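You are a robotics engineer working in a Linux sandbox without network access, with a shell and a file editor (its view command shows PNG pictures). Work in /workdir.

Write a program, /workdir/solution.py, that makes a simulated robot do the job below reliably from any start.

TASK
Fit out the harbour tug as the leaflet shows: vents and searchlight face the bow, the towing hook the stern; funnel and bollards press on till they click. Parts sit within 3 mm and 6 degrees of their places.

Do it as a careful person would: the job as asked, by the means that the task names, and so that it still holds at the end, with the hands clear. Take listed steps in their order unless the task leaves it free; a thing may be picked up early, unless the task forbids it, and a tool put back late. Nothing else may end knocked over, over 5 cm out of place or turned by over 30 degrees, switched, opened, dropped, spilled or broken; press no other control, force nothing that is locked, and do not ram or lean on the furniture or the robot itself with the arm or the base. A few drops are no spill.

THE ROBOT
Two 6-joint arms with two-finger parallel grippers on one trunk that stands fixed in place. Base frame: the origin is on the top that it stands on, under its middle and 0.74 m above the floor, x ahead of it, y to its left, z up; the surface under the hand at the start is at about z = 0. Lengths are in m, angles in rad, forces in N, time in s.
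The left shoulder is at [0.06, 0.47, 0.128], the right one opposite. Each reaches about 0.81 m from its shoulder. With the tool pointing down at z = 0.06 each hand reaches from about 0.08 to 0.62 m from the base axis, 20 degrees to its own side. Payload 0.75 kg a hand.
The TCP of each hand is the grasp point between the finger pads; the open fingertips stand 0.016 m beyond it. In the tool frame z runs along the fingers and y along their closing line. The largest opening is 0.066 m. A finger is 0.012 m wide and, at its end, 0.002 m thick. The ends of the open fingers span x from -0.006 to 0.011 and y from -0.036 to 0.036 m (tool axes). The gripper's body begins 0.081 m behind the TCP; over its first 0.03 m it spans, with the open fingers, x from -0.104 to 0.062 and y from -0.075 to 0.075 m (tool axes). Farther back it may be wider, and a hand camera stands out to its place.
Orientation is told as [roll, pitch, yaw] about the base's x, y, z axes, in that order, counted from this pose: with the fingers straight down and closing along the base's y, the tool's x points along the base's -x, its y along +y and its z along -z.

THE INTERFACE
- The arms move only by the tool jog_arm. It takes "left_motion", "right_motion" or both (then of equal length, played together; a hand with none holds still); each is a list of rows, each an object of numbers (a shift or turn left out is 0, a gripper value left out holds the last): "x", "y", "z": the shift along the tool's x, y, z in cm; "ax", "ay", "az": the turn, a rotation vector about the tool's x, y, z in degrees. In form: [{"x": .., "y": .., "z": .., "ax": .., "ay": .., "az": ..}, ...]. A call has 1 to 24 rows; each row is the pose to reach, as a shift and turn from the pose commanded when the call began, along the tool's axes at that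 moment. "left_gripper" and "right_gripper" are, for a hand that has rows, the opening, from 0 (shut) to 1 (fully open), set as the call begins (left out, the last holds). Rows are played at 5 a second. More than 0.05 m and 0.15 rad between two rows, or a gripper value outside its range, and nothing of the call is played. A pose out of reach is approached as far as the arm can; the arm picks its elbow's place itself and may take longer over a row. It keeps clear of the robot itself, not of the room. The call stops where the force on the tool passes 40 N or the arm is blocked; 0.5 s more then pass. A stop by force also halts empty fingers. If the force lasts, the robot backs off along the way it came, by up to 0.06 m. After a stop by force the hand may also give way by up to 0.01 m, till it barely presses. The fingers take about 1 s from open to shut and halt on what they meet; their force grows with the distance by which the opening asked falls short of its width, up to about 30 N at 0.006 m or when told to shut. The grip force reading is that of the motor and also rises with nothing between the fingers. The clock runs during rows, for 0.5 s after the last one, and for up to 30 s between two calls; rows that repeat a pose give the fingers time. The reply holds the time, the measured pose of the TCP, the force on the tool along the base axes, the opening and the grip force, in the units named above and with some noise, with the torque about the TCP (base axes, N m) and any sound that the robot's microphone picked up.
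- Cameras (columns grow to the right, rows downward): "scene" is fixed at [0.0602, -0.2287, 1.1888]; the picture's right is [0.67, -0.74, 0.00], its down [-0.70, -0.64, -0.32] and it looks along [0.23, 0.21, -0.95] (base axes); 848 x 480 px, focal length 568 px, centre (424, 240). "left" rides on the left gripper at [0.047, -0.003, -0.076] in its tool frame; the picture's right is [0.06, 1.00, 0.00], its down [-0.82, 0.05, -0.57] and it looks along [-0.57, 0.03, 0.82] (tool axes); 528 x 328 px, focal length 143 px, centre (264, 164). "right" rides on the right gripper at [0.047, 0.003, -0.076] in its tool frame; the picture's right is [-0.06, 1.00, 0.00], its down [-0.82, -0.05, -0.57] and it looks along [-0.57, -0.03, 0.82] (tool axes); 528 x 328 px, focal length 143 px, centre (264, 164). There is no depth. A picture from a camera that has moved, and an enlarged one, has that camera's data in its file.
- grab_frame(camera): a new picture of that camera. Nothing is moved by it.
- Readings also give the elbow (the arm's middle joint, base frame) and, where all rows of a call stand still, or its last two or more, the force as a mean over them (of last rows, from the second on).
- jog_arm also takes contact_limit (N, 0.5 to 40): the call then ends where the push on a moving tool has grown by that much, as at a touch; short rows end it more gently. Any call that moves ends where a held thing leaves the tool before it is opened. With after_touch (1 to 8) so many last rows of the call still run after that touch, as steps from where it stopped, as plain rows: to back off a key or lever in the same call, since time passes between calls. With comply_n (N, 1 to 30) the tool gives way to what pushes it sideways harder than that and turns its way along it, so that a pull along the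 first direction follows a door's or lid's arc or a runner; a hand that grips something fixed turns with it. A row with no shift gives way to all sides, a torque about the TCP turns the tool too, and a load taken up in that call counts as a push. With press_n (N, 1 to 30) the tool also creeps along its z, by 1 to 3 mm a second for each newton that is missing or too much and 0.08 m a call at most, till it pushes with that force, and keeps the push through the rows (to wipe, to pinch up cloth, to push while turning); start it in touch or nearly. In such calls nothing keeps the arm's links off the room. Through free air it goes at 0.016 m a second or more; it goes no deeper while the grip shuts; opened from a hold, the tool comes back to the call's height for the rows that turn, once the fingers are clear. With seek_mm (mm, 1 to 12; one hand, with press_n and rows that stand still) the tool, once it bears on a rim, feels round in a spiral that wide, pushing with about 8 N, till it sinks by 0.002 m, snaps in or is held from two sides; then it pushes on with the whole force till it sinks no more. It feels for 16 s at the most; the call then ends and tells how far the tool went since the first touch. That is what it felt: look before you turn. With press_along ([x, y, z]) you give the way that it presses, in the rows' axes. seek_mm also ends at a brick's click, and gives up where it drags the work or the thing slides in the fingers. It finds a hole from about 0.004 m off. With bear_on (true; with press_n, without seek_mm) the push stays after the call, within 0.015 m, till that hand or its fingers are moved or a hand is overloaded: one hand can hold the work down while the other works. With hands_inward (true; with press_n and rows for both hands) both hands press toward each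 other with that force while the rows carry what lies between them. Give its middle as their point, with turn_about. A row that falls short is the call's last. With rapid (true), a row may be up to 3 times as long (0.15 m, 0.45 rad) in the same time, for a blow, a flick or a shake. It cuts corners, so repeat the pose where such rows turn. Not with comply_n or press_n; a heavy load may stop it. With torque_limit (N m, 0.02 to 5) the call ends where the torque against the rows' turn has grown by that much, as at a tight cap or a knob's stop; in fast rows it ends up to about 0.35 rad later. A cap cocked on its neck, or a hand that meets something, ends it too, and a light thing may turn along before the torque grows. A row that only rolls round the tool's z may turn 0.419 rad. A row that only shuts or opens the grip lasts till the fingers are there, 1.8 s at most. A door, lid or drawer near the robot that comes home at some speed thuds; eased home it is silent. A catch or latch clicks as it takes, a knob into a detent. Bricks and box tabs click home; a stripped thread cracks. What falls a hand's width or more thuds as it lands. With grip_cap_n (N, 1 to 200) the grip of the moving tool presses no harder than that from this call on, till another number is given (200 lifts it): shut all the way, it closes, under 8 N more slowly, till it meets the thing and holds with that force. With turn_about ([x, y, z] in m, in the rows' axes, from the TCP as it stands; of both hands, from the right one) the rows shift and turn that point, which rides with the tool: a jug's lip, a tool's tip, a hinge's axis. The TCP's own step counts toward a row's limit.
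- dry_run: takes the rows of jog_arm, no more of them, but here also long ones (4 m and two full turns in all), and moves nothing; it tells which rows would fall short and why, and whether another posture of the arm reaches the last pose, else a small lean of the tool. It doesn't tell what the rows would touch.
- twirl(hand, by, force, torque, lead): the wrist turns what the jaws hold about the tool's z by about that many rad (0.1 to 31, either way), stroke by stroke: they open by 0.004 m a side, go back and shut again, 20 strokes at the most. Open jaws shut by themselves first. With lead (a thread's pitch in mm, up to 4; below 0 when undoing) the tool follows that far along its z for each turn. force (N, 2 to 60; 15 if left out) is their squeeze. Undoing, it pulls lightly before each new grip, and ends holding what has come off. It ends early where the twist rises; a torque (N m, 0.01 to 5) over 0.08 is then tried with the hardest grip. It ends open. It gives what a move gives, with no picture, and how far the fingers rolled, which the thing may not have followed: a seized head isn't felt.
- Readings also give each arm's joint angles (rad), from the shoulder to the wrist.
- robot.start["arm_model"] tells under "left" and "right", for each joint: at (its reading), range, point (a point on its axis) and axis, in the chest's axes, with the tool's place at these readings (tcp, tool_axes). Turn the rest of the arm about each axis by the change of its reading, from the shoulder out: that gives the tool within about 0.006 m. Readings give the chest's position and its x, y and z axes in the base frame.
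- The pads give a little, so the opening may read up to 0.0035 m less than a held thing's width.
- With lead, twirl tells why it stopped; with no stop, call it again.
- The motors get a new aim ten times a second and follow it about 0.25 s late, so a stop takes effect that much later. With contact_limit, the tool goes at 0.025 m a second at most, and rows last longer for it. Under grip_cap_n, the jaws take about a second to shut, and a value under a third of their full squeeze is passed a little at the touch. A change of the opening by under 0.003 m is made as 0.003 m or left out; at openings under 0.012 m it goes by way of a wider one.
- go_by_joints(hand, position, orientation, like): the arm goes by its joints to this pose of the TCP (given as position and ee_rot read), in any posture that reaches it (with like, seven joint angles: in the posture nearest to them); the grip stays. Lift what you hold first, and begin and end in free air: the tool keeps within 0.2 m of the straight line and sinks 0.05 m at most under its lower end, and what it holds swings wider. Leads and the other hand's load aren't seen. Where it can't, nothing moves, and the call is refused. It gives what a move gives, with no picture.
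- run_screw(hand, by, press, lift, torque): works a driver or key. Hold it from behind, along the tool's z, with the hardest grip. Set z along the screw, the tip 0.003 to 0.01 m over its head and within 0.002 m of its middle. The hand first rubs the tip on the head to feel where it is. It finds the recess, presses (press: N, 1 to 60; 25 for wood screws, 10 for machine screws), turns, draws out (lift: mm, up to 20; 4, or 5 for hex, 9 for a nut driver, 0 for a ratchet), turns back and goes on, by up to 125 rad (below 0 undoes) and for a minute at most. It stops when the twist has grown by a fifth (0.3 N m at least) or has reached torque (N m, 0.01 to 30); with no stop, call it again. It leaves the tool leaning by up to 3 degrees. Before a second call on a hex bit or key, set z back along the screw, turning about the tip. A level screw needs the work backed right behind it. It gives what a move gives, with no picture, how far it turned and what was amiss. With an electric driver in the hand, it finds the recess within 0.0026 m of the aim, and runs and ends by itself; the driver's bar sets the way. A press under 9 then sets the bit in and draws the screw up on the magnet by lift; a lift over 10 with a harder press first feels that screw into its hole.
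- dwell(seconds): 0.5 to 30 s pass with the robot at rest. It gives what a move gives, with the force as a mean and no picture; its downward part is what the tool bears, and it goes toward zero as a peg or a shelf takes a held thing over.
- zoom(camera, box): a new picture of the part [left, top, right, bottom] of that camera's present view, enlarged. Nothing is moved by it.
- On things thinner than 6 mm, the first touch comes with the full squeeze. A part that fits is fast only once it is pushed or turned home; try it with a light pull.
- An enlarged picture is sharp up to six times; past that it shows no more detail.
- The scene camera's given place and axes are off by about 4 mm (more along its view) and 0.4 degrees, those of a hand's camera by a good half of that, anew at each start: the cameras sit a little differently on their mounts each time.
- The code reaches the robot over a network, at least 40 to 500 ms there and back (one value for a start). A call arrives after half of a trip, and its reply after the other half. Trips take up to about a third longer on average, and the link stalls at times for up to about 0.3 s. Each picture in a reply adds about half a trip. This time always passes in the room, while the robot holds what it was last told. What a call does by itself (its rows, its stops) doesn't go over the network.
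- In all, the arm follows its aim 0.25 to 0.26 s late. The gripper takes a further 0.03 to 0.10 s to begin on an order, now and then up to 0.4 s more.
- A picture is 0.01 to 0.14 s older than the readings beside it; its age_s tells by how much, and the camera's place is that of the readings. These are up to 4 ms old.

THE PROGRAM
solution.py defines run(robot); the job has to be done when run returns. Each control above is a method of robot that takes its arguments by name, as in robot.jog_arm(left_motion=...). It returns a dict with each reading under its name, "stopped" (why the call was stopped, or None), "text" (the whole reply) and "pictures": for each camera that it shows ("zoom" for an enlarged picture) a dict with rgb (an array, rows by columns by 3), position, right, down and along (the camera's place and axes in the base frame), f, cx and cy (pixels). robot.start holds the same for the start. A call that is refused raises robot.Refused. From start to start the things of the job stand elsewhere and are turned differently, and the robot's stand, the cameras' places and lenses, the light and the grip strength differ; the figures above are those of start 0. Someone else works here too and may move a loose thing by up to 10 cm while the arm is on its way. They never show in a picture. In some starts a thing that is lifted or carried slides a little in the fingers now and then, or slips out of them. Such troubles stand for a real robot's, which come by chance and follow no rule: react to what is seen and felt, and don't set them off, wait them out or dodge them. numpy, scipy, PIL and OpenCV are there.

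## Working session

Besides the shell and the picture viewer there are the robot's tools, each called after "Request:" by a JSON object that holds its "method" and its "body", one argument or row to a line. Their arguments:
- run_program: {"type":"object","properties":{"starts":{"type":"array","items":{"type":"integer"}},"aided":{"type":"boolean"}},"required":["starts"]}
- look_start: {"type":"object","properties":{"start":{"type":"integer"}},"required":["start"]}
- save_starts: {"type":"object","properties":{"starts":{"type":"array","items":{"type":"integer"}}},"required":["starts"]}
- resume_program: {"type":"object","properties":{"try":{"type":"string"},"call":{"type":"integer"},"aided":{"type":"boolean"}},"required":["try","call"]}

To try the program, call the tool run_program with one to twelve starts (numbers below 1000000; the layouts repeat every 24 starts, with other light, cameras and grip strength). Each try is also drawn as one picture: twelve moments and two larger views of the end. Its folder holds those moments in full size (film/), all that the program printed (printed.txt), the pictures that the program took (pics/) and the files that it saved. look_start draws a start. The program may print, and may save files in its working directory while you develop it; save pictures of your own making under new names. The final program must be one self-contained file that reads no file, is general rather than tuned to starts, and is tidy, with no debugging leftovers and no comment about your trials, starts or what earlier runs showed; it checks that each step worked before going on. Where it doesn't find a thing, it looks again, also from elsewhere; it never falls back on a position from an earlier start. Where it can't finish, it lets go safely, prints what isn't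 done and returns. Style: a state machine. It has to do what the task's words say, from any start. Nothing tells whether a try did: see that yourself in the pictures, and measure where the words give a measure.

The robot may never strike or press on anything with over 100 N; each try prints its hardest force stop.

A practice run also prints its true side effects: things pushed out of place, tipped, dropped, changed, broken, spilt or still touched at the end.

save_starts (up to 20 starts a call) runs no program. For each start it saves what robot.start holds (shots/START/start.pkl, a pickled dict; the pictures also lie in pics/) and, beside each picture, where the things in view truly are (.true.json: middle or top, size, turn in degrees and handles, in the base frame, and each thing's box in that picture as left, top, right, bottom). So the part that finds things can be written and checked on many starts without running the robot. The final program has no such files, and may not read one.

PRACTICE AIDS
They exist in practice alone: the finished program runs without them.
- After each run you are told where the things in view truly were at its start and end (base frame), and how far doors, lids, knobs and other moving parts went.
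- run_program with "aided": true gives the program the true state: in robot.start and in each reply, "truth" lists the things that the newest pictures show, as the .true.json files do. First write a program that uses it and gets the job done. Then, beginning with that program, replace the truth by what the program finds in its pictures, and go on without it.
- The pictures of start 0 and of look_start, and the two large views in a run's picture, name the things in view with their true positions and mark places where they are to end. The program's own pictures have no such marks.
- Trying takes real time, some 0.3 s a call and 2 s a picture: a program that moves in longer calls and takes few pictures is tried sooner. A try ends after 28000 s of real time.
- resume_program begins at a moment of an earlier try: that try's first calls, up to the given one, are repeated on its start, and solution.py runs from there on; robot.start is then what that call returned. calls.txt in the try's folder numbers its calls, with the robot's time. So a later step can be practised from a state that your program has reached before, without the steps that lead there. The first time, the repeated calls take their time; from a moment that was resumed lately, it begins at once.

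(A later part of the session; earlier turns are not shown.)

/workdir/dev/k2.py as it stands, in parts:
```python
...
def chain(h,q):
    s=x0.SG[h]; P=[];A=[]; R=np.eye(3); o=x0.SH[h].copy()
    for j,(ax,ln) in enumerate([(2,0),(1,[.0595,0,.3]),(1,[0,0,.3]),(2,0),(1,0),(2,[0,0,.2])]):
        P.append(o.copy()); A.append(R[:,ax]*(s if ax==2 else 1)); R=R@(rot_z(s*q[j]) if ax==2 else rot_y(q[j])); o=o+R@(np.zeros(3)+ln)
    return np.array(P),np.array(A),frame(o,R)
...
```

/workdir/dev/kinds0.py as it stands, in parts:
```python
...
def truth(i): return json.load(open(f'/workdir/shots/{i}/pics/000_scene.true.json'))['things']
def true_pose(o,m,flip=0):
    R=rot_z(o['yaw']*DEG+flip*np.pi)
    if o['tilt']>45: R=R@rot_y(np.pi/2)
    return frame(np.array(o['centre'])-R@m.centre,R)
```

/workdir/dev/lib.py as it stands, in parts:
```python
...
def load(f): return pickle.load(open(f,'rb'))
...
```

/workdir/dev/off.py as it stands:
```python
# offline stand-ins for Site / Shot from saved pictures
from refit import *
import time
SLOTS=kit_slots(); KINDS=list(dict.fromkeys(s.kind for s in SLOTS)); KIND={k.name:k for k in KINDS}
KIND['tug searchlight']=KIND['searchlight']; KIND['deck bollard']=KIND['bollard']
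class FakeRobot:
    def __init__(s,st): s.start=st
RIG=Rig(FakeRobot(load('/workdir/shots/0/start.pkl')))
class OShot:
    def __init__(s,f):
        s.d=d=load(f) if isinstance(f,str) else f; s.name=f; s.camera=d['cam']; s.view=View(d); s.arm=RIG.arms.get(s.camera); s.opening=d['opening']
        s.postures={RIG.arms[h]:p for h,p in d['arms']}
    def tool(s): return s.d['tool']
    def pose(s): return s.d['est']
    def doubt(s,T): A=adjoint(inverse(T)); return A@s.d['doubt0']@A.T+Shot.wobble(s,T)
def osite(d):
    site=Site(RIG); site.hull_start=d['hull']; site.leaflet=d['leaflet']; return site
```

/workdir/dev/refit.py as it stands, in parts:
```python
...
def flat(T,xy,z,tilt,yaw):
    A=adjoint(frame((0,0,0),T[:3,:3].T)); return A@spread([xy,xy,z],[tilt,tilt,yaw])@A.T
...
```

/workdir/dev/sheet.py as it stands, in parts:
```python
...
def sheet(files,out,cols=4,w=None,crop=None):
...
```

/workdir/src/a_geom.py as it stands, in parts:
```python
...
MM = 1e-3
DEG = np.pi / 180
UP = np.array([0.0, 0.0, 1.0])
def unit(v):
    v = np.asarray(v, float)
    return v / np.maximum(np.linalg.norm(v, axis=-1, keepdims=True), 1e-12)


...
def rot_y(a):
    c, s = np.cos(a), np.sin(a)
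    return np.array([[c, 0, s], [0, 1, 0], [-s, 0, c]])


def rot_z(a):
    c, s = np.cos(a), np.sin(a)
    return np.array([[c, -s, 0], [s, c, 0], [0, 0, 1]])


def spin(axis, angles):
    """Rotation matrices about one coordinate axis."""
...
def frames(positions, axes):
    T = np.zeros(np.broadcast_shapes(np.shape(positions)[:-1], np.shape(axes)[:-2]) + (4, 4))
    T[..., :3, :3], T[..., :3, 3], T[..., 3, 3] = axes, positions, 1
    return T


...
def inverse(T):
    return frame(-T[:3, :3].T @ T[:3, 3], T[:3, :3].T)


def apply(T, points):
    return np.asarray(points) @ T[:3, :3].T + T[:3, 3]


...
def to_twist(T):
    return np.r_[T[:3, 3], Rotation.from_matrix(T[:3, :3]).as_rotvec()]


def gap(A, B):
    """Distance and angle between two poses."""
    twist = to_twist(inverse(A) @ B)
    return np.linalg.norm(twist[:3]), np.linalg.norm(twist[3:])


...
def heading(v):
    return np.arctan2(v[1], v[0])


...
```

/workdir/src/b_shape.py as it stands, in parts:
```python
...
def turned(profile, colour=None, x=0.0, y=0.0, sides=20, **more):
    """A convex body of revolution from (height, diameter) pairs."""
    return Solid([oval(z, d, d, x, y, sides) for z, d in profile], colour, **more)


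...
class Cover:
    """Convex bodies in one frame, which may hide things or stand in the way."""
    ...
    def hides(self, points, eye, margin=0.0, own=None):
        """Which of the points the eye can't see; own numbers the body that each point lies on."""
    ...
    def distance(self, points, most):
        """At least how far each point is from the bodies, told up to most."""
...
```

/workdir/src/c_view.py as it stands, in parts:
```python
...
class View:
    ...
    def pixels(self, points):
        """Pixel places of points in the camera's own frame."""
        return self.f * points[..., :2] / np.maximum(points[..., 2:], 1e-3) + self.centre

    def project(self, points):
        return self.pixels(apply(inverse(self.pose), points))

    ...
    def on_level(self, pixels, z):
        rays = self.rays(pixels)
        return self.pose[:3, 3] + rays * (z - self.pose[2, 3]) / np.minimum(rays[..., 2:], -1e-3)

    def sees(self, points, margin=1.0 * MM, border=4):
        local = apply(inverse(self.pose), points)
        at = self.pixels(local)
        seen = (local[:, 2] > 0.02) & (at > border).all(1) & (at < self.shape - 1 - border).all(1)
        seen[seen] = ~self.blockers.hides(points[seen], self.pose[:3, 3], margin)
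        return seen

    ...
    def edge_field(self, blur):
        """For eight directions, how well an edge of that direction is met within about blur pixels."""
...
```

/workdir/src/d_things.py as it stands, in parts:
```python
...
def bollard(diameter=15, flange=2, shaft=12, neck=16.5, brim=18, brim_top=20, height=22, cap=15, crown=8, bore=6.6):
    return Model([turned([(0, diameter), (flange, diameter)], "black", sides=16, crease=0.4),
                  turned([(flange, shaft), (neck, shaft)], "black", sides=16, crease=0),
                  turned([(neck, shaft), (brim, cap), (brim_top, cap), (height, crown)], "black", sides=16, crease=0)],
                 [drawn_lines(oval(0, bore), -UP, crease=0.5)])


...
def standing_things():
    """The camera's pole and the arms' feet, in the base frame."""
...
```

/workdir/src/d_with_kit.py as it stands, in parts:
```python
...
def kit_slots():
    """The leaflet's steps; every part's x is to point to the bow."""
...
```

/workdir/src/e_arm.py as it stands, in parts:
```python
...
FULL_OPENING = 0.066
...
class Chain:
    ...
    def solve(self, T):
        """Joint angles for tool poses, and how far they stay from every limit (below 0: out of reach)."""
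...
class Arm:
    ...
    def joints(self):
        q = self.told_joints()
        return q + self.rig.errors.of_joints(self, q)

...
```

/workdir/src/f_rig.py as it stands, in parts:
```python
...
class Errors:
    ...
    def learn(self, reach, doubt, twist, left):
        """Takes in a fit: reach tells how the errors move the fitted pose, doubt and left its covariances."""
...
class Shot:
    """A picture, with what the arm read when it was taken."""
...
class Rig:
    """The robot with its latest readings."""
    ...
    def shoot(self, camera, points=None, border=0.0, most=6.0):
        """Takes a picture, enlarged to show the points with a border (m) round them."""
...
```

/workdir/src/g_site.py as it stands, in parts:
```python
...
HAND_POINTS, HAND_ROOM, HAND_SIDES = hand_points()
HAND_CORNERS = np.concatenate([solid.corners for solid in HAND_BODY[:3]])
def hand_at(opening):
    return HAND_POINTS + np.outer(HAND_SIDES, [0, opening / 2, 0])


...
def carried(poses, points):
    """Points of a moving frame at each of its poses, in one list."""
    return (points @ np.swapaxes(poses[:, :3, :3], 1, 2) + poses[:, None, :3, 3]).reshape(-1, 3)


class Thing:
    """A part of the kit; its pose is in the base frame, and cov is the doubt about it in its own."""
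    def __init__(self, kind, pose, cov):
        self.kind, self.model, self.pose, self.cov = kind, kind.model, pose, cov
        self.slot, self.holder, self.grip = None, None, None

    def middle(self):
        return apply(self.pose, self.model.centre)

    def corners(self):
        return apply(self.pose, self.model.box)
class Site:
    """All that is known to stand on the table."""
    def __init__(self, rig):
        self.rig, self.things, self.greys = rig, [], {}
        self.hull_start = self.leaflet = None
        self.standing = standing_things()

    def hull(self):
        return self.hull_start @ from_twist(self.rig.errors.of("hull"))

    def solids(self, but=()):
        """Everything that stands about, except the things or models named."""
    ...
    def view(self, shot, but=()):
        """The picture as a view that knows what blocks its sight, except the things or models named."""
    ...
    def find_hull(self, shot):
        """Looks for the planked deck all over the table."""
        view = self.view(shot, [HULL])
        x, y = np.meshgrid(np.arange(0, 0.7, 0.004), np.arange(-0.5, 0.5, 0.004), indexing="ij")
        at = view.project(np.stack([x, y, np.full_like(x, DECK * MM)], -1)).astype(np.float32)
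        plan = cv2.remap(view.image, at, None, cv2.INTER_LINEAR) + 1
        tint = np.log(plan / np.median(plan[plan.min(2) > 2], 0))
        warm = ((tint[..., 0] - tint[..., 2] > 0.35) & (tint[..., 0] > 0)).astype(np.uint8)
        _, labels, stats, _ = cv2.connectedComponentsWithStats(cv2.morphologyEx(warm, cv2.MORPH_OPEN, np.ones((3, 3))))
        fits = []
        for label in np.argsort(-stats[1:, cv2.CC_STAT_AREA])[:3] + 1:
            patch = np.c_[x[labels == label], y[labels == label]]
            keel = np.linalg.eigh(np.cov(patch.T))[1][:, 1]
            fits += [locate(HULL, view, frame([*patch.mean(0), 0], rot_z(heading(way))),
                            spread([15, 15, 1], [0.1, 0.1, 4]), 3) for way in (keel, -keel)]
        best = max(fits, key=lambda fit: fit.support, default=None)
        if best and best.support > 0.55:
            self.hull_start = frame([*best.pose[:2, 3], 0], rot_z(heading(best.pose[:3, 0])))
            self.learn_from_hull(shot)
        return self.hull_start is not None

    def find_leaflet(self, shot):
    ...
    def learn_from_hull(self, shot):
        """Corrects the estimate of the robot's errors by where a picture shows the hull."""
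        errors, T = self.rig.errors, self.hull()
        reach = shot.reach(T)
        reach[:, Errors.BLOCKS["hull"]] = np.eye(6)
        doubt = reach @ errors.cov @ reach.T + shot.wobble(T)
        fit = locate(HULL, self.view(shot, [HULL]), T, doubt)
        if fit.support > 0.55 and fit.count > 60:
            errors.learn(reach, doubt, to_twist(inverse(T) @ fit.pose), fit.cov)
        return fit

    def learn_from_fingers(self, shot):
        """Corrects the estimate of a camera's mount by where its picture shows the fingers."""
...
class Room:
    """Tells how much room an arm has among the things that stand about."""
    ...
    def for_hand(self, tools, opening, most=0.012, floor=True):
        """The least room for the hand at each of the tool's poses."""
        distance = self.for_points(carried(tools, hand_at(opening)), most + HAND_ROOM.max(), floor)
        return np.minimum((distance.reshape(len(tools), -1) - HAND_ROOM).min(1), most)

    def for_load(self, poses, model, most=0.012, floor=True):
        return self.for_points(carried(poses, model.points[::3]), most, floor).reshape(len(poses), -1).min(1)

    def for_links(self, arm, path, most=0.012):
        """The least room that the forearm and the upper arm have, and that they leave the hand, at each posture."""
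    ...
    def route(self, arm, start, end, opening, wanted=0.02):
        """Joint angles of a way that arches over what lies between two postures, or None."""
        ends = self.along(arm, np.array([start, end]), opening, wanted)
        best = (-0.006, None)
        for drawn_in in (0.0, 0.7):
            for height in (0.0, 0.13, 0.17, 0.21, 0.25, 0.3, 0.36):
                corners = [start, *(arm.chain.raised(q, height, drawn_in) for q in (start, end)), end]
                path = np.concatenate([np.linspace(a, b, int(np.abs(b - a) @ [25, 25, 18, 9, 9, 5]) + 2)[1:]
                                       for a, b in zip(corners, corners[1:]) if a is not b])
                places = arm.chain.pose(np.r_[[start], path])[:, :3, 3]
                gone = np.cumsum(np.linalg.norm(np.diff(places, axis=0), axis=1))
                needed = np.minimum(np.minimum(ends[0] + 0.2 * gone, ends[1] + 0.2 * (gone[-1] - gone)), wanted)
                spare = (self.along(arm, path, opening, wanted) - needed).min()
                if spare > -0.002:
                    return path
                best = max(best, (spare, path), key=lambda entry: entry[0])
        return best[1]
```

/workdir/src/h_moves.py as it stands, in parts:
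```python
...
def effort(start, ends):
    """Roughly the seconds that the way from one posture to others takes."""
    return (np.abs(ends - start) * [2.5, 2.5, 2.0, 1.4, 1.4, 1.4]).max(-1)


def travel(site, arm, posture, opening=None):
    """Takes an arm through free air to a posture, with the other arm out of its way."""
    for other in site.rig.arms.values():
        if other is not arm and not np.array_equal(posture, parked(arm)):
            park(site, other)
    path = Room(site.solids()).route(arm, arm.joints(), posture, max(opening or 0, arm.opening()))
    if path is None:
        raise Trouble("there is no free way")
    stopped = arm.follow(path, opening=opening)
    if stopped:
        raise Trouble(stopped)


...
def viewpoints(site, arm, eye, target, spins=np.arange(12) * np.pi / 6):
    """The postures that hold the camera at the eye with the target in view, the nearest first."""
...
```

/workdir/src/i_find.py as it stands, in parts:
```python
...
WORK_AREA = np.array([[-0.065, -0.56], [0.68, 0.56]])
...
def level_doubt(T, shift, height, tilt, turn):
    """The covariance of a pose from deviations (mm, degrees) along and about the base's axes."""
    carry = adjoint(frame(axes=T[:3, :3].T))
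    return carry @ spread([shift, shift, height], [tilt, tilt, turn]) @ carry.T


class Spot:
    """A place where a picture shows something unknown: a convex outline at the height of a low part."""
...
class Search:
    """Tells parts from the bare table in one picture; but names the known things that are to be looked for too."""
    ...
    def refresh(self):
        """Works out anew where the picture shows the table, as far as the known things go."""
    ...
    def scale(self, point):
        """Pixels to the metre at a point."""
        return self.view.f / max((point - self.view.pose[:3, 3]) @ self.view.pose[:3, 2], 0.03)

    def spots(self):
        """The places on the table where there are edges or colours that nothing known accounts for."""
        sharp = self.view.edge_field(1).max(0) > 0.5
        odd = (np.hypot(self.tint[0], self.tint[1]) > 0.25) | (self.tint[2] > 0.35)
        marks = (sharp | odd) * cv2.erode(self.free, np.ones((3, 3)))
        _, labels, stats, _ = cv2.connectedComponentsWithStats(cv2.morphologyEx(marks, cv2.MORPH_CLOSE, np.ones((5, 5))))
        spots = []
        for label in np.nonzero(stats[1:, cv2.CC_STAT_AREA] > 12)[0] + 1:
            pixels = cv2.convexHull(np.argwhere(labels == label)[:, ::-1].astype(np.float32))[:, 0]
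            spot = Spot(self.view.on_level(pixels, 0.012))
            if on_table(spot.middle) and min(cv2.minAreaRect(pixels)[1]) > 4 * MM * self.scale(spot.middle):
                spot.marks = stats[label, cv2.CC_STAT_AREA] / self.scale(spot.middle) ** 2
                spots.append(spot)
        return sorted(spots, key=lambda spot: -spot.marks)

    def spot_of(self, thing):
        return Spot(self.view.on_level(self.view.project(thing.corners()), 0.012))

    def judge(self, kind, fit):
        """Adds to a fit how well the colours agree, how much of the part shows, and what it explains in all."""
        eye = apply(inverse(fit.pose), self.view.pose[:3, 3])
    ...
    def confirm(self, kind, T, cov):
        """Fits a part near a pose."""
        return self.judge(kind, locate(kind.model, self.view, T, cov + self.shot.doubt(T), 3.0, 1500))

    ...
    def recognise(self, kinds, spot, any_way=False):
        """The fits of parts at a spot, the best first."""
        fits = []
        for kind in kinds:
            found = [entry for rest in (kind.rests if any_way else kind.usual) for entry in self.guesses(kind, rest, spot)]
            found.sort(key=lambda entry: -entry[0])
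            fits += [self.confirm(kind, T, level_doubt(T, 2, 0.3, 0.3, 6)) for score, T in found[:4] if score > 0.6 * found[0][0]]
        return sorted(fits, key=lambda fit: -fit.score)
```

View /workdir/t1.png

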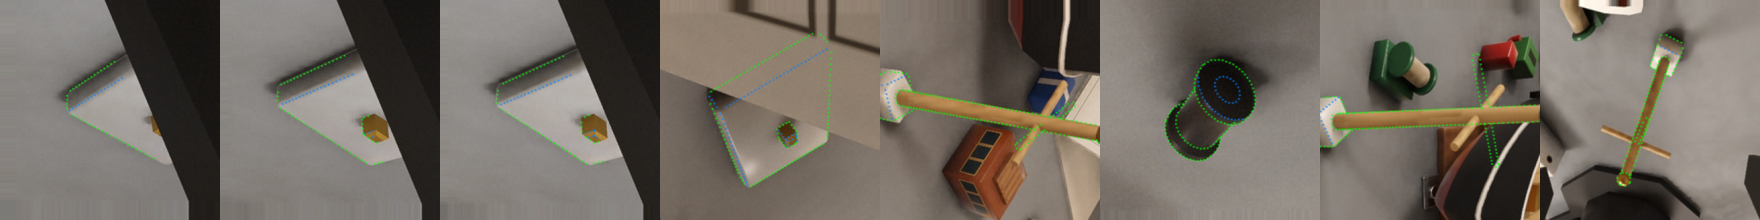

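```bash
cd /workdir
python3 - <<'E'
s=open('/workdir/src/i_find.py').read()
s=s.replace('''        return sorted(fits, key=lambda fit: -fit.score)
''','''        return sorted(fits, key=lambda fit: -fit.score)


def alike(kind, A, B):
    """Whether two poses of a part are much the same, but for its equal turns."""
    turn = min(gap(A, B @ equal)[1] for equal in kind.equals)
    return turn < 0.5 and np.linalg.norm(apply(A, kind.model.centre) - apply(B, kind.model.centre)) < 0.4 * kind.model.size.max()


def plain(fit):
    return fit.support > 0.55 and fit.tinted > 0.25 and fit.shown > 0.6


def likely(fit):
    return fit.support > 0.5 and fit.tinted > 0.25 and fit.score > 20


def take_stock(site, shot, any_way=False):
    """Brings the list of loose parts in line with a picture."""
    search, doubted = Search(site, shot), []
    for thing in site.loose():
        if search.view.frames(thing.corners()).all():
            search.view = site.view(shot, [thing])
            fit = search.confirm(thing.kind, thing.pose, thing.cov)
            if thing.sure and likely(fit):
                if shot.arm and plain(fit):
                    thing.pose, thing.seen = fit.pose, shot
            elif fit.shown > min(thing.shown, 0.6):
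                site.things.remove(thing)
                doubted.append(thing)
    tried = []
    while True:
        search.refresh()
        spots = [search.spot_of(thing) for thing in doubted]
        spots = [spot for spot in search.spots() + spots if search.view.frames(spot.middle[None], 25).all()
                 and all(np.linalg.norm(spot.middle - middle) > 0.006 for middle in tried)]
        if not spots or len(tried) > 12:
            return
        tried.append(spots[0].middle)
        fits = search.recognise(site.wanted(), spots[0], any_way or any(thing.fallen() for thing in doubted))
        fits = [fit for fit in fits if likely(fit) and not site.occupied(fit)]
        if fits and (plain(fits[0]) or fits[0].kind in site.missing()):
            best = fits[0]
            rival = max((fit.score for fit in fits if fit.kind is not best.kind or not alike(best.kind, fit.pose, best.pose)), default=0)
            thing = Thing(best.kind, best.pose, level_doubt(best.pose, 2, 0.5, 0.4, 3))
            former = [old for old in doubted if old.kind is best.kind and np.linalg.norm(old.middle() - thing.middle()) < 0.04]
            doubted = [old for old in doubted if old not in former]
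            thing.shown, thing.seen, thing.eyes = best.shown, shot, sum((old.eyes for old in former), [])
            thing.sure = bool(shot.arm) and plain(best) and rival < 0.86 * best.score
            site.add(thing)


def scan(site, camera, any_way=False):
    """Looks over the table with one camera, and more closely at whatever is unknown or unsure."""
    rig = site.rig
    wide = Search(site, rig.shoot(camera))
    eye, framed = wide.view.pose[:3, 3], []
    clear = wide.view.sees(site.unseen, 0.012, 20) & (np.linalg.norm(site.unseen - eye, axis=1) < wide.view.f / 380)
    site.unseen = site.unseen[~clear]
    spots = [spot for spot in wide.spots() if site.missing() and wide.scale(spot.middle) > 300]
    if camera in rig.arms:
        spots += [wide.spot_of(thing) for thing in site.loose() if not thing.sure and unit(eye - thing.middle())[2] > 0.8
                  and site.view(wide.shot, [thing]).sees(apply(thing.pose, thing.model.points[::9])).mean() > 0.5]
    for spot in spots:
        if not any(view.frames(spot.outline, 25).all() for view in framed):
            shot = rig.shoot(camera, np.r_[spot.outline, spot.outline + 0.015 * UP], 0.025, 6.0)
            take_stock(site, shot, any_way)
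            framed.append(shot.view)


def table_points(site):
    """Points all over the bare table, a little above it."""
    grid = np.stack(np.meshgrid(*[np.arange(low + 0.02, high - 0.04, 0.02) for low, high in WORK_AREA.T], [0.01]), -1).reshape(-1, 3)
    if site.leaflet is not None:
        local = apply(inverse(site.leaflet), grid)
        grid = grid[(local[:, 0] < 0) | (np.abs(local[:, 1]) > 0.21)]
    return grid[Cover(site.solids()).distance(grid, 0.02) > 0.008]


def look_at(site, points, distance, but=(), earlier=()):
    """Takes a hand's camera to where it has a good view of the points, unlike the earlier ones; tells the arm."""
    middle, cover = (points.min(0) + points.max(0)) / 2, Cover(site.solids(but))
    ways = [rot_z(turn + lean) @ rot_y(lean) @ UP for lean in (0.1, 0.35, 0.6, 0.85) for turn in np.arange(6) * np.pi / 3]
    merits = [(~cover.hides(points, middle + distance * way)).mean() - 0.6 * (1 - way[2])
              - 0.5 * sum(unit(eye - middle) @ way > 0.93 for eye in earlier) for way in ways]
    for k in np.argsort(merits)[::-1]:
        choices = [(effort(arm.joints(), posture) + 8 * np.linalg.norm(middle - arm.chain.base[:3, 3]), arm, posture)
                   for arm in site.rig.arms.values() if not arm.load
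                   for posture in viewpoints(site, arm, middle + distance * ways[k], middle)[:1]]
        for _, arm, posture in sorted(choices, key=lambda choice: choice[0]):
            if route(site, arm, posture, FULL_OPENING) is not None:
                travel(site, arm, posture, FULL_OPENING)
                return arm
    return None
''')
s=s.replace('''    def spot_of(self, thing):
        return Spot(self.view.on_level(self.view.project(thing.corners()), 0.012))
''','''    def spot_of(self, thing):
        corners = thing.corners()
        corners[:, 2] = np.minimum(corners[:, 2], 0.05)
        return Spot(self.view.on_level(self.view.project(corners), 0.012))
''')
s=s.replace('''        sharp = self.view.edge_field(1).max(0) > 0.5
''','''        sharp = self.view.edge_field(1).max(0) > 0.5
''')
open('/workdir/src/i_find.py','w').write(s)

s=open('/workdir/src/c_view.py').read()
s=s.replace('''    def sees(self, points, margin=1.0 * MM, border=4):
        local = apply(inverse(self.pose), points)
        at = self.pixels(local)
        seen = (local[:, 2] > 0.02) & (at > border).all(1) & (at < self.shape - 1 - border).all(1)
''','''    def frames(self, points, border=4):
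        """Which of the points lie within the picture."""
        local = apply(inverse(self.pose), points)
        at = self.pixels(local)
        return (local[:, 2] > 0.02) & (at > border).all(1) & (at < self.shape - 1 - border).all(1)

    def sees(self, points, margin=1.0 * MM, border=4):
        seen = self.frames(points, border)
''')
open('/workdir/src/c_view.py','w').write(s)

s=open('/workdir/src/g_site.py').read()
s=s.replace('''        self.slot, self.holder, self.grip = None, None, None
''','''        self.slot, self.holder, self.grip = None, None, None
        self.sure, self.shown, self.seen, self.eyes = False, 1.0, None, []

    def fallen(self):
        return abs(self.pose[2, 2] - self.kind.usual[0][2, 2]) > 0.2
''')
s=s.replace('''        self.standing = standing_things()
''','''        self.standing, self.slots, self.unseen = standing_things(), kit_slots(), np.zeros((0, 3))

    def loose(self, kind=None):
        return [thing for thing in self.things if not thing.slot and not thing.holder and kind in (None, thing.kind)]

    def needed(self, kind):
        return sum(slot.kind is kind and not slot.thing for slot in self.slots)

    def wanted(self):
        """The kinds of part that are still to be fitted."""
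        return list(dict.fromkeys(slot.kind for slot in self.slots if not slot.thing))

    def missing(self):
        return [kind for kind in self.wanted() if len(self.loose(kind)) < self.needed(kind)]

    def occupied(self, fit):
        """Whether a fitted part would stand inside something known."""
        return (Cover(self.solids()).distance(apply(fit.pose, fit.kind.model.points), MM) < -1.5 * MM).mean() > 0.1

    def add(self, thing):
        """Lists a part, in place of one that was only glimpsed if that makes too many."""
        glimpsed = [old for old in self.loose(thing.kind) if old.shown < 0.6]
        if glimpsed and thing.kind not in self.missing():
            self.things.remove(min(glimpsed, key=lambda old: old.shown))
        self.things.append(thing)

    def place_of(self, slot):
        return (slot.bearer.thing.pose if slot.bearer else self.hull()) @ slot.place
''')
s=s.replace('''            errors.learn(reach, doubt, to_twist(inverse(T) @ fit.pose), fit.cov)
        return fit

    def learn_from_fingers''','''            shown = inverse(shot.pose()) @ fit.pose
            errors.learn(reach, doubt, to_twist(inverse(T) @ fit.pose), fit.cov)
            for thing in self.things:
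                if thing.slot:
                    thing.pose = self.hull() @ inverse(T) @ thing.pose
            return shot.pose() @ shown
        return None

    def learn_from_fingers''')
s=s.replace('''"""Corrects the estimate of the robot's errors by where a picture shows the hull."""''','''"""Corrects the estimate of the robot's errors by where a picture shows the hull, and gives that pose."""''')
s=s.replace('''rot_z(heading(best.pose[:3, 0])))
        return best
''','''rot_z(heading(best.pose[:3, 0])))
''')
s=s.replace('''            for height in (0.0, 0.13, 0.17, 0.21, 0.25, 0.3, 0.36):''','''            for height in (0.0, 0.13, 0.17, 0.21, 0.25, 0.3, 0.36)[int(far):]:''')
s=s.replace('''        best = (-0.006, None)
''','''        best, far = (-0.006, None), np.linalg.norm(np.diff(arm.chain.pose([start, end])[:, :2, 3], axis=0)) > 0.08
''')
open('/workdir/src/g_site.py','w').write(s)

s=open('/workdir/src/h_moves.py').read()
s=s.replace('''def travel(site, arm, posture, opening=None):''','''def route(site, arm, posture, opening=None):
    return Room(site.solids()).route(arm, arm.joints(), posture, max(opening or 0, arm.opening()))


def travel(site, arm, posture, opening=None):''').replace("    path = Room(site.solids()).route(arm, arm.joints(), posture, max(opening or 0, arm.opening()))\n","    path = route(site, arm, posture, opening)\n")
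open('/workdir/src/h_moves.py','w').write(s)
E
cat > src/j_plan.py <<'E'

# ---------------------------------------------------------------- choosing grasps

LEAST_ROOM = 1.2 * MM
SPARE_OPENINGS = (14 * MM, 9 * MM, 5.5 * MM)


def strain(arm, tools):
    """How awkward tool poses are for an arm; infinite where it can't take them."""
    higher = tools.copy()
    higher[..., 2, 3] += 0.035
    slack = np.minimum(arm.chain.solve(tools)[1], arm.chain.solve(higher)[1])
    lean = np.arccos(np.clip(-tools[..., 2, 2], -1, 1))
    lowest = (tools[..., 2, :3] @ HAND_CORNERS.T).min(-1) + tools[..., 2, 3]
    cost = 0.6 * lean + 2 * lean ** 2 + 8 * np.maximum(0.25 - slack, 0)
    return np.where((slack > 0.02) & (lean < 95 * DEG) & (lowest > 0.008), cost, np.inf)


def tightness(room):
    return (max(6 * MM - room, 0) / (3 * MM)) ** 2


class Access:
    """How a hand gets at a part: the tool's pose, the opening, and shifts that lead away empty and loaded."""

    def __init__(self, arm, tool, opening, empty, loaded, cost):
        self.arm, self.tool, self.opening, self.empty, self.loaded, self.cost = arm, tool, opening, empty, loaded, cost


class Stance:
    """A pose in which a part is to be taken or left; it is seated if it fits into something there."""

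    def __init__(self, room, kind, pose, seated=False):
        self.room, self.kind, self.pose, self.seated, self.known = room, kind, pose, seated, {}

    def own_room(self, tools, opening):
        points = carried(inverse(self.pose) @ tools, hand_at(opening))
        return (self.kind.model.cover.distance(points, 0.02).reshape(len(tools), -1) - 0.5 * HAND_ROOM).min(1)

    def reachable(self, arm, tool, shifts):
        tools = frames(tool[:3, 3] + shifts, tool[:3, :3])
        postures, slack = arm.chain.solve(tools)
        return tools, np.where(slack > 0, self.room.for_links(arm, postures), -1)

    def way_empty(self, arm, tool, opening, width):
        """The shift that frees the open hand, to where it has room to open fully, and the least room on the way."""
        best = (LEAST_ROOM, None)
        for way in (-tool[:3, 2], UP, unit(UP - tool[:3, 2]))[:3 if tool[2, 2] > -0.99 else 1]:
            for length in (0.045, 0.07, 0.1, 0.13):
                tools, links = self.reachable(arm, tool, np.outer(np.linspace(0, length, 9)[1:], way))
                if min(self.room.for_hand(tools[-1:], FULL_OPENING)[0], self.own_room(tools[-1:], width)[0]) > 0.008:
                    room = min(links.min(), self.room.for_hand(tools, opening).min(), self.own_room(tools, opening).min() + 3 * MM)
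                    best = max(best, (room, length * way), key=lambda entry: entry[0])
                    break
            if best[0] > 5 * MM:
                break
        return best

    def way_loaded(self, arm, tool, width):
        """The shifts that lift the part clear, sideways first if it lies under something."""
        sideways = [[reach * rot_z(turn)[:, 0] + 3 * MM * UP] for reach in (0.012, 0.025, 0.045)
                    for turn in np.arange(8) * np.pi / 4]
        least = min(self.room.for_load(self.pose[None], self.kind.model, floor=False)[0], 2.5 * MM) - 0.5 * MM
        for first in [[]] + sideways * (not self.seated):
            corners = [0 * UP] + first + [sum(first) + (self.kind.entry * self.seated + 0.025) * UP]
            probes = corners + [corners[-1] + 0.06 * UP]
            shifts = np.concatenate([np.linspace(a, b, 5)[1:] for a, b in zip(probes, probes[1:])])
            if not self.seated and self.room.for_load(frames(self.pose[:3, 3] + shifts, self.pose[:3, :3]),
                                                      self.kind.model, floor=False).min() < least:
                continue
            tools, links = self.reachable(arm, tool, shifts[:-2])
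            if min(links.min(), self.room.for_hand(tools, width).min()) > LEAST_ROOM:
                return corners[1:]
        return None

    def access(self, arm, tool, width):
        """The best way for a hand to get at the part with a grasp, or None."""
        openings = sorted({min(max(width + spare, 0.013), FULL_OPENING) for spare in SPARE_OPENINGS}, reverse=True)
        best, loaded = None, None
        if self.own_room(tool[None], width + 3.2 * MM)[0] < 0 or self.room.for_hand(tool[None], openings[-1])[0] < LEAST_ROOM:
            return None
        for opening in openings:
            cost = (openings[0] - opening) / (8 * MM)
            room = self.room.for_hand(tool[None], opening)[0]
            if room < LEAST_ROOM or best and best.cost <= cost + tightness(room):
                continue
            on_the_way, empty = self.way_empty(arm, tool, opening, width)
            loaded = loaded or empty is not None and self.way_loaded(arm, tool, width)
            cost += tightness(min(room, on_the_way)) + 2 * (len(loaded or ()) > 1)
            if loaded and empty is not None and (not best or cost < best.cost):
                best = Access(arm, tool, opening, empty, loaded, cost)
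        return best

    def best_access(self, arm, tools, width, key=None):
        """The best access with any of some tool poses."""
        if key is None or (arm, key) not in self.known:
            strains, best = strain(arm, tools), None
            for k in np.argsort(strains)[:np.isfinite(strains).sum()]:
                if best and best.cost <= strains[k] + 0.3:
                    break
                access = self.access(arm, tools[k], width)
                if access:
                    access.cost += strains[k]
                    best = access if not best or access.cost < best.cost else best
            self.known[arm, key] = best
        return self.known[arm, key]

    def strains(self, arm):
        """For each grasp that heads a family, the least strain of any grasp in it."""
        if arm not in self.known:
            self.known[arm] = np.full(len(self.kind.grasps), np.inf)
            np.minimum.at(self.known[arm], self.kind.families, strain(arm, self.pose @ self.kind.grasps))
        return self.known[arm]

    def family_access(self, arm, family):
        return self.best_access(arm, self.pose @ self.kind.grasps[self.kind.families == family], self.kind.widths[family], family)


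class Move:
    """One pick and place with a grasp of a certain family."""

    def __init__(self, source, target, family, take, leave):
        self.source, self.target, self.take, self.leave = source, target, take, leave
        self.arm, self.width = take.arm, source.kind.widths[family]
        self.cost = source.kind.costs[family] + take.cost + leave.cost


def best_move(arms, source, target, limit=np.inf, tries=60):
    """The cheapest move between two stances that costs less than the limit, or None."""
    bounds = np.array([source.strains(arm) + target.strains(arm) + source.kind.costs for arm in arms])
    best = None
    for index in np.argsort(bounds, axis=None)[:tries]:
        arm, family = arms[index // bounds.shape[1]], index % bounds.shape[1]
        if bounds.flat[index] >= (best.cost - 0.3 if best else limit):
            break
        take = source.family_access(arm, family)
        leave = take and target.family_access(arm, family)
        move = leave and Move(source, target, family, take, leave)
        if move and move.cost < (best.cost if best else limit):
            best = move
    return best


def workable(arms, stance, count=12, tries=150):
    """Some arms and families of grasps that can get at a stance, with their costs, the cheapest first."""
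    bounds = np.array([stance.strains(arm) + stance.kind.costs for arm in arms])
    found = []
    for index in np.argsort(bounds, axis=None)[:min(tries, np.isfinite(bounds).sum())]:
        arm, family = arms[index // bounds.shape[1]], index % bounds.shape[1]
        access = stance.family_access(arm, family)
        if access:
            found.append((access.cost + stance.kind.costs[family], arm, family))
        if len(found) >= count:
            break
    return sorted(found, key=lambda entry: entry[0])


def free_poses(room, thing, rests):
    """Poses on the open table in which a part could be left, and what speaks against each."""
    spots = np.stack(np.meshgrid(np.arange(0.03, 0.53, 0.035), np.arange(-0.42, 0.43, 0.035), [0.012]), -1).reshape(-1, 3)
    poses, costs = [], []
    for rest in rests:
        radius = np.linalg.norm(apply(rest, thing.model.points)[:, :2], axis=1).max()
        spare = np.min([room.cover.distance(spots + z * UP, radius + 0.06) for z in (0, 0.06)], 0) - radius
        for spot, left in zip(spots[spare > 0.012], spare[spare > 0.012]):
            turns = spin(2, np.arange(12) * np.pi / 6 / (thing.kind.turns if abs(rest[2, 2]) > 0.99 else 1))
            poses.append(frames(spot * [1, 1, 0], turns) @ rest)
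            costs.append(np.full(12, 30 * (0.06 - left) + np.linalg.norm(spot - thing.middle())))
    return np.concatenate(poses), np.concatenate(costs)


def least_strain(kind, poses, holds):
    """For each pose of a part, the least cost of any of the holds there."""
    return np.min([cost + strain(arm, poses[:, None] @ kind.grasps[kind.families == family][None, ::1 + kind.turns // 12]).min(1)
                   for cost, arm, family in holds], 0)


def move_by_stages(arms, thing, source, target, limit):
    """The first of two moves that take a part to its target by way of the table, and their cost together."""
    kind = thing.kind
    takes, leaves = workable(arms, source), workable(arms, target, 6)
    if not takes or not leaves:
        return None, limit
    rests = [rest for rest in kind.rests if rest[2, 2] > -0.2 and not (kind.clicks and rest[2, 2] > 0.9)]
    poses, bounds = free_poses(source.room, thing, rests if thing.fallen() else kind.usual)
    bounds = bounds + least_strain(kind, poses, takes) + least_strain(kind, poses, leaves)
    best = None
    for k in np.argsort(bounds)[:6]:
        if bounds[k] < limit - 0.3:
            stage = Stance(source.room, kind, poses[k])
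            second = best_move(arms, stage, target, limit)
            first = second and best_move(arms, source, stage, limit - second.cost, 150)
            if first:
                best, limit = first, first.cost + second.cost
    return best, limit


def move_aside(arms, thing, source):
    """A move that takes a part to a free place, as upright as it can be turned."""
    takes = workable(arms, source, 30)
    for rest in sorted(thing.kind.rests, key=lambda rest: -rest[2, 2]) if takes else ():
        poses, bounds = free_poses(source.room, thing, [rest])
        poses, bounds = poses[np.argsort(bounds)[:600]], np.sort(bounds)[:600]
        bounds = bounds + least_strain(thing.kind, poses, takes)
        for k in np.argsort(bounds)[:min(4, np.isfinite(bounds).sum())]:
            move = best_move(arms, source, Stance(source.room, thing.kind, poses[k]), tries=150)
            if move:
                return move
    return None


def plan(site, thing, slot):
    """The next move that brings a part toward a slot, and what it costs to get there."""
    arms, room = list(site.rig.arms.values()), Room(site.solids([thing]))
    source, target = Stance(room, thing.kind, thing.pose), Stance(room, thing.kind, site.place_of(slot), True)
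    direct = best_move(arms, source, target, tries=150)
    staging = 3.0
    if direct and direct.cost < staging + 5 * thing.kind.clicks:
        return direct, direct.cost
    staged, cost = move_by_stages(arms, thing, source, target, direct.cost - staging if direct else np.inf)
    return staged or direct, cost + staging
E
cat > dev/j1.py <<'E'
from off import *
def scene(i):
    st=load(f'shots/{i}/start.pkl'); rig=Rig(FakeRobot(st)); site=Site(rig); sh=Shot(rig,'scene',st['pictures']['scene'])
    if not site.find_hull(sh): return None
    site.find_leaflet(sh); K={s.kind.name:s.kind for s in site.slots}; K['tug searchlight']=K['searchlight']; K['deck bollard']=K['bollard']
    site.things=[Thing(K[o['name']],true_pose(o,K[o['name']].model),None) for o in truth(i) if o['name'] in K]
    for t in site.things: t.pose[2,3]-=apply(t.pose,t.model.box)[:,2].min()
    return site
def tell(m):
    f=lambda a:f"{np.arccos(-a.tool[2,2])/DEG:.0f}d o{(a.opening-m.width)*1000:.0f} c{a.cost:.1f}{' side' if len(a.loaded)>1 else ''}"
    return f"{m.arm.side[0]} w{m.width*1000:.0f} [{f(m.take)}|{f(m.leave)}]"
if __name__=='__main__':
  for i in map(int,sys.argv[1:]):
    site=scene(i)
    if not site: continue
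    out=[]; t0=time.time()
    for slot in site.slots:
        th=site.loose(slot.kind)
        if not th:
            slot.thing=Thing(slot.kind,site.place_of(slot),None); slot.thing.slot=slot; site.things.append(slot.thing); continue
        th=th[0]; s=slot.kind.name.split()[-1]+': '; t=time.time()
        for k in range(3):
            m,c=plan(site,th,slot)
            if not m: s+='NONE '+str(th.middle().round(2)); break
            s+=tell(m)+' '; th.pose=m.target.pose
            if m.target.seated: break
        th.pose=site.place_of(slot); th.slot=slot; slot.thing=th
        if k or not m or m.cost>3: out.append(s+f'{time.time()-t:.1f}s')
    print(i,f'{time.time()-t0:.0f}s','\n   '.join(out))
E
time python3 dev/j1.py 0 1 2
```

```text
0 4s pack: r w19 [30d o14 c2.5|30d o14 c0.9] 0.3s
   deckhouse: r w58 [22d o8 c0.8|22d o8 c0.5] l w58 [0d o8 c0.0|0d o8 c0.0] 0.1s
   funnel: l w32 [38d o14 c1.7|52d o14 c2.2] 0.1s
   vent: l w13 [23d o14 c2.5|23d o14 c2.5] 0.3s
   vent: l w13 [8d o14 c1.2|8d o14 c1.2] r w9 [23d o14 c0.5|23d o14 c0.5] 0.6s
   wheelhouse: r w44 [0d o14 c0.0|0d o14 c0.0] l w44 [0d o14 c0.0|0d o14 c0.0] 0.2s
   roof: r w50 [0d o14 c1.8|0d o14 c1.8] l w50 [0d o14 c1.8|0d o14 c0.0] 1.4s
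1 2s receiver: l w28 [45d o6 c7.8 side|45d o14 c3.0] r w22 [0d o14 c0.0|0d o14 c0.0] 0.2s
   winch: r w22 [0d o14 c1.9|0d o14 c1.4] 0.4s
   post: NONE [ 0.5  -0.02  0.01]0.1s
   funnel: l w32 [15d o14 c4.6 side|90d o14 c8.3] 0.3s
   roof: r w54 [8d o12 c2.5|8d o12 c0.1] 0.2s
real	0m9.390s
user	0m9.746s
sys	0m0.132s
```

```bash
cd /workdir && sed -i 's/if k or not m or m.cost>3: out.append/if not m or m.cost>4.5 or c>9 or "side" in s: out.append/' dev/j1.py && time python3 dev/j1.py 1 3 4 5 6 7 8 9 10 11
```

```text
1 2s receiver: l w28 [45d o6 c7.8 side|45d o14 c3.0] r w22 [0d o14 c0.0|0d o14 c0.0] 0.2s
   winch: r w22 [0d o14 c1.9|0d o14 c1.4] 0.4s
   post: NONE [ 0.5  -0.02  0.01]0.1s
   funnel: l w32 [15d o14 c4.6 side|90d o14 c8.3] 0.3s
4 3s weight: l w26 [15d o14 c2.3 side|15d o14 c0.4] 0.9s
   bollard: l w12 [38d o14 c4.8|52d o14 c2.6] 0.2s
5 2s casing: l w58 [0d o8 c2.1 side|0d o8 c0.0] 0.2s
   funnel: l w32 [15d o14 c0.3|75d o14 c4.2] 0.2s
6 2s post: NONE [ 0.24 -0.12  0.01]0.1s
7 2s casing: l w58 [0d o8 c2.0 side|0d o8 c0.0] 0.8s
   post: l w14 [30d o6 c4.5|30d o14 c1.8] 0.2s
8 2s deckhouse: r w58 [15d o8 c3.8 side|15d o8 c0.3] 0.3s
   funnel: l w32 [0d o14 c0.4|90d o14 c5.9] 0.2s
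   vent: l w13 [23d o14 c2.5|22d o14 c2.5] 0.4s
9 2s bollard: NONE [ 0.3  -0.19  0.01]0.6s
   funnel: l w32 [15d o14 c2.0|75d o14 c4.2] 0.2s
10 2s post: NONE [0.38 0.13 0.01]0.1s
   funnel: NONE [0.37 0.06 0.02]0.3s
11 2s lifeboat: NONE [ 0.43 -0.    0.01]0.1s
real	0m29.984s
user	0m32.163s
sys	0m0.260s
```

```bash
cd /workdir && cat > dev/j2.py <<'E'
from j1 import *
import collections
ims=[]
for i,name in ((1,'post'),(6,'post'),(9,'bollard'),(10,'post'),(10,'funnel'),(11,'lifeboat'),(1,'receiver'),(1,'funnel')):
    site=scene(i); th=[t for t in site.things if name in t.kind.name]; th=min(th,key=lambda t:abs(apply(inverse(site.hull()),t.middle())[1]))
    step=min(s.step for s in site.slots if s.kind is th.kind); early={s.kind for s in site.slots if s.step<step}
    site.things=[t for t in site.things if t.kind not in early]
    arms=list(site.rig.arms.values()); src=Stance(Room(site.solids([th])),th.kind,th.pose); t=time.time()
    W=workable(arms,src,5,100000)
    print(i,name,(apply(inverse(site.hull()),th.middle())*1000).round(),round(time.time()-t,1),len(src.known),[(round(c,1),a.side,round(np.arccos(-src.family_access(a,f).tool[2,2])/DEG)) for c,a,f in W])
    c=th.middle(); g=np.stack(np.meshgrid(np.arange(.12,-.12,-.0006),np.arange(.12,-.12,-.0006),indexing='ij'),-1)+c[:2]; im=np.full(g.shape[:2]+(3,),255,np.uint8)
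    cov=Cover(site.solids([th]))
    for z,col in ((.2,(255,230,200)),(.1,(255,200,150)),(.07,(200,200,200)),(.045,(160,160,160)),(.025,(110,110,110)),(.005,(50,50,50))):
        im[(cov.distance(np.c_[g.reshape(-1,2),np.full(g.size//2,z)],.001)<=0).reshape(g.shape[:2])]=col
    for p in apply(th.pose,th.model.points): cv2.circle(im,tuple(int(v) for v in ((.12-(p-c)[:2])/.0006)[::-1]),1,(0,0,255),-1)
    ims.append(im)
sheet(ims,'t1.png',4)
E
python3 dev/j2.py
```

```text
1 post [ 76. 128.  14.] 0.0 27 []
6 post [137. -87.  14.] 0.1 92 []
9 bollard [193. -79.   7.] 0.1 14 [(np.float64(2.5), 'right', 22), (np.float64(3.1), 'right', 15), (np.float64(3.1), 'right', 15), (np.float64(3.7), 'right', 17), (np.float64(3.7), 'right', 17)]
10 post [-121.   93.   14.] 0.0 54 []
10 funnel [-45.  83.  16.] 0.2 82 []
11 lifeboat [-87. 108.  13.] 0.0 51 [(np.float64(5.5), 'right', 8)]
1 receiver [-40. -81.  11.] 0.1 74 [(np.float64(7.8), 'left', 45)]
1 funnel [ 17. 121.  16.] 0.1 75 [(np.float64(4.4), 'left', 15)]
```

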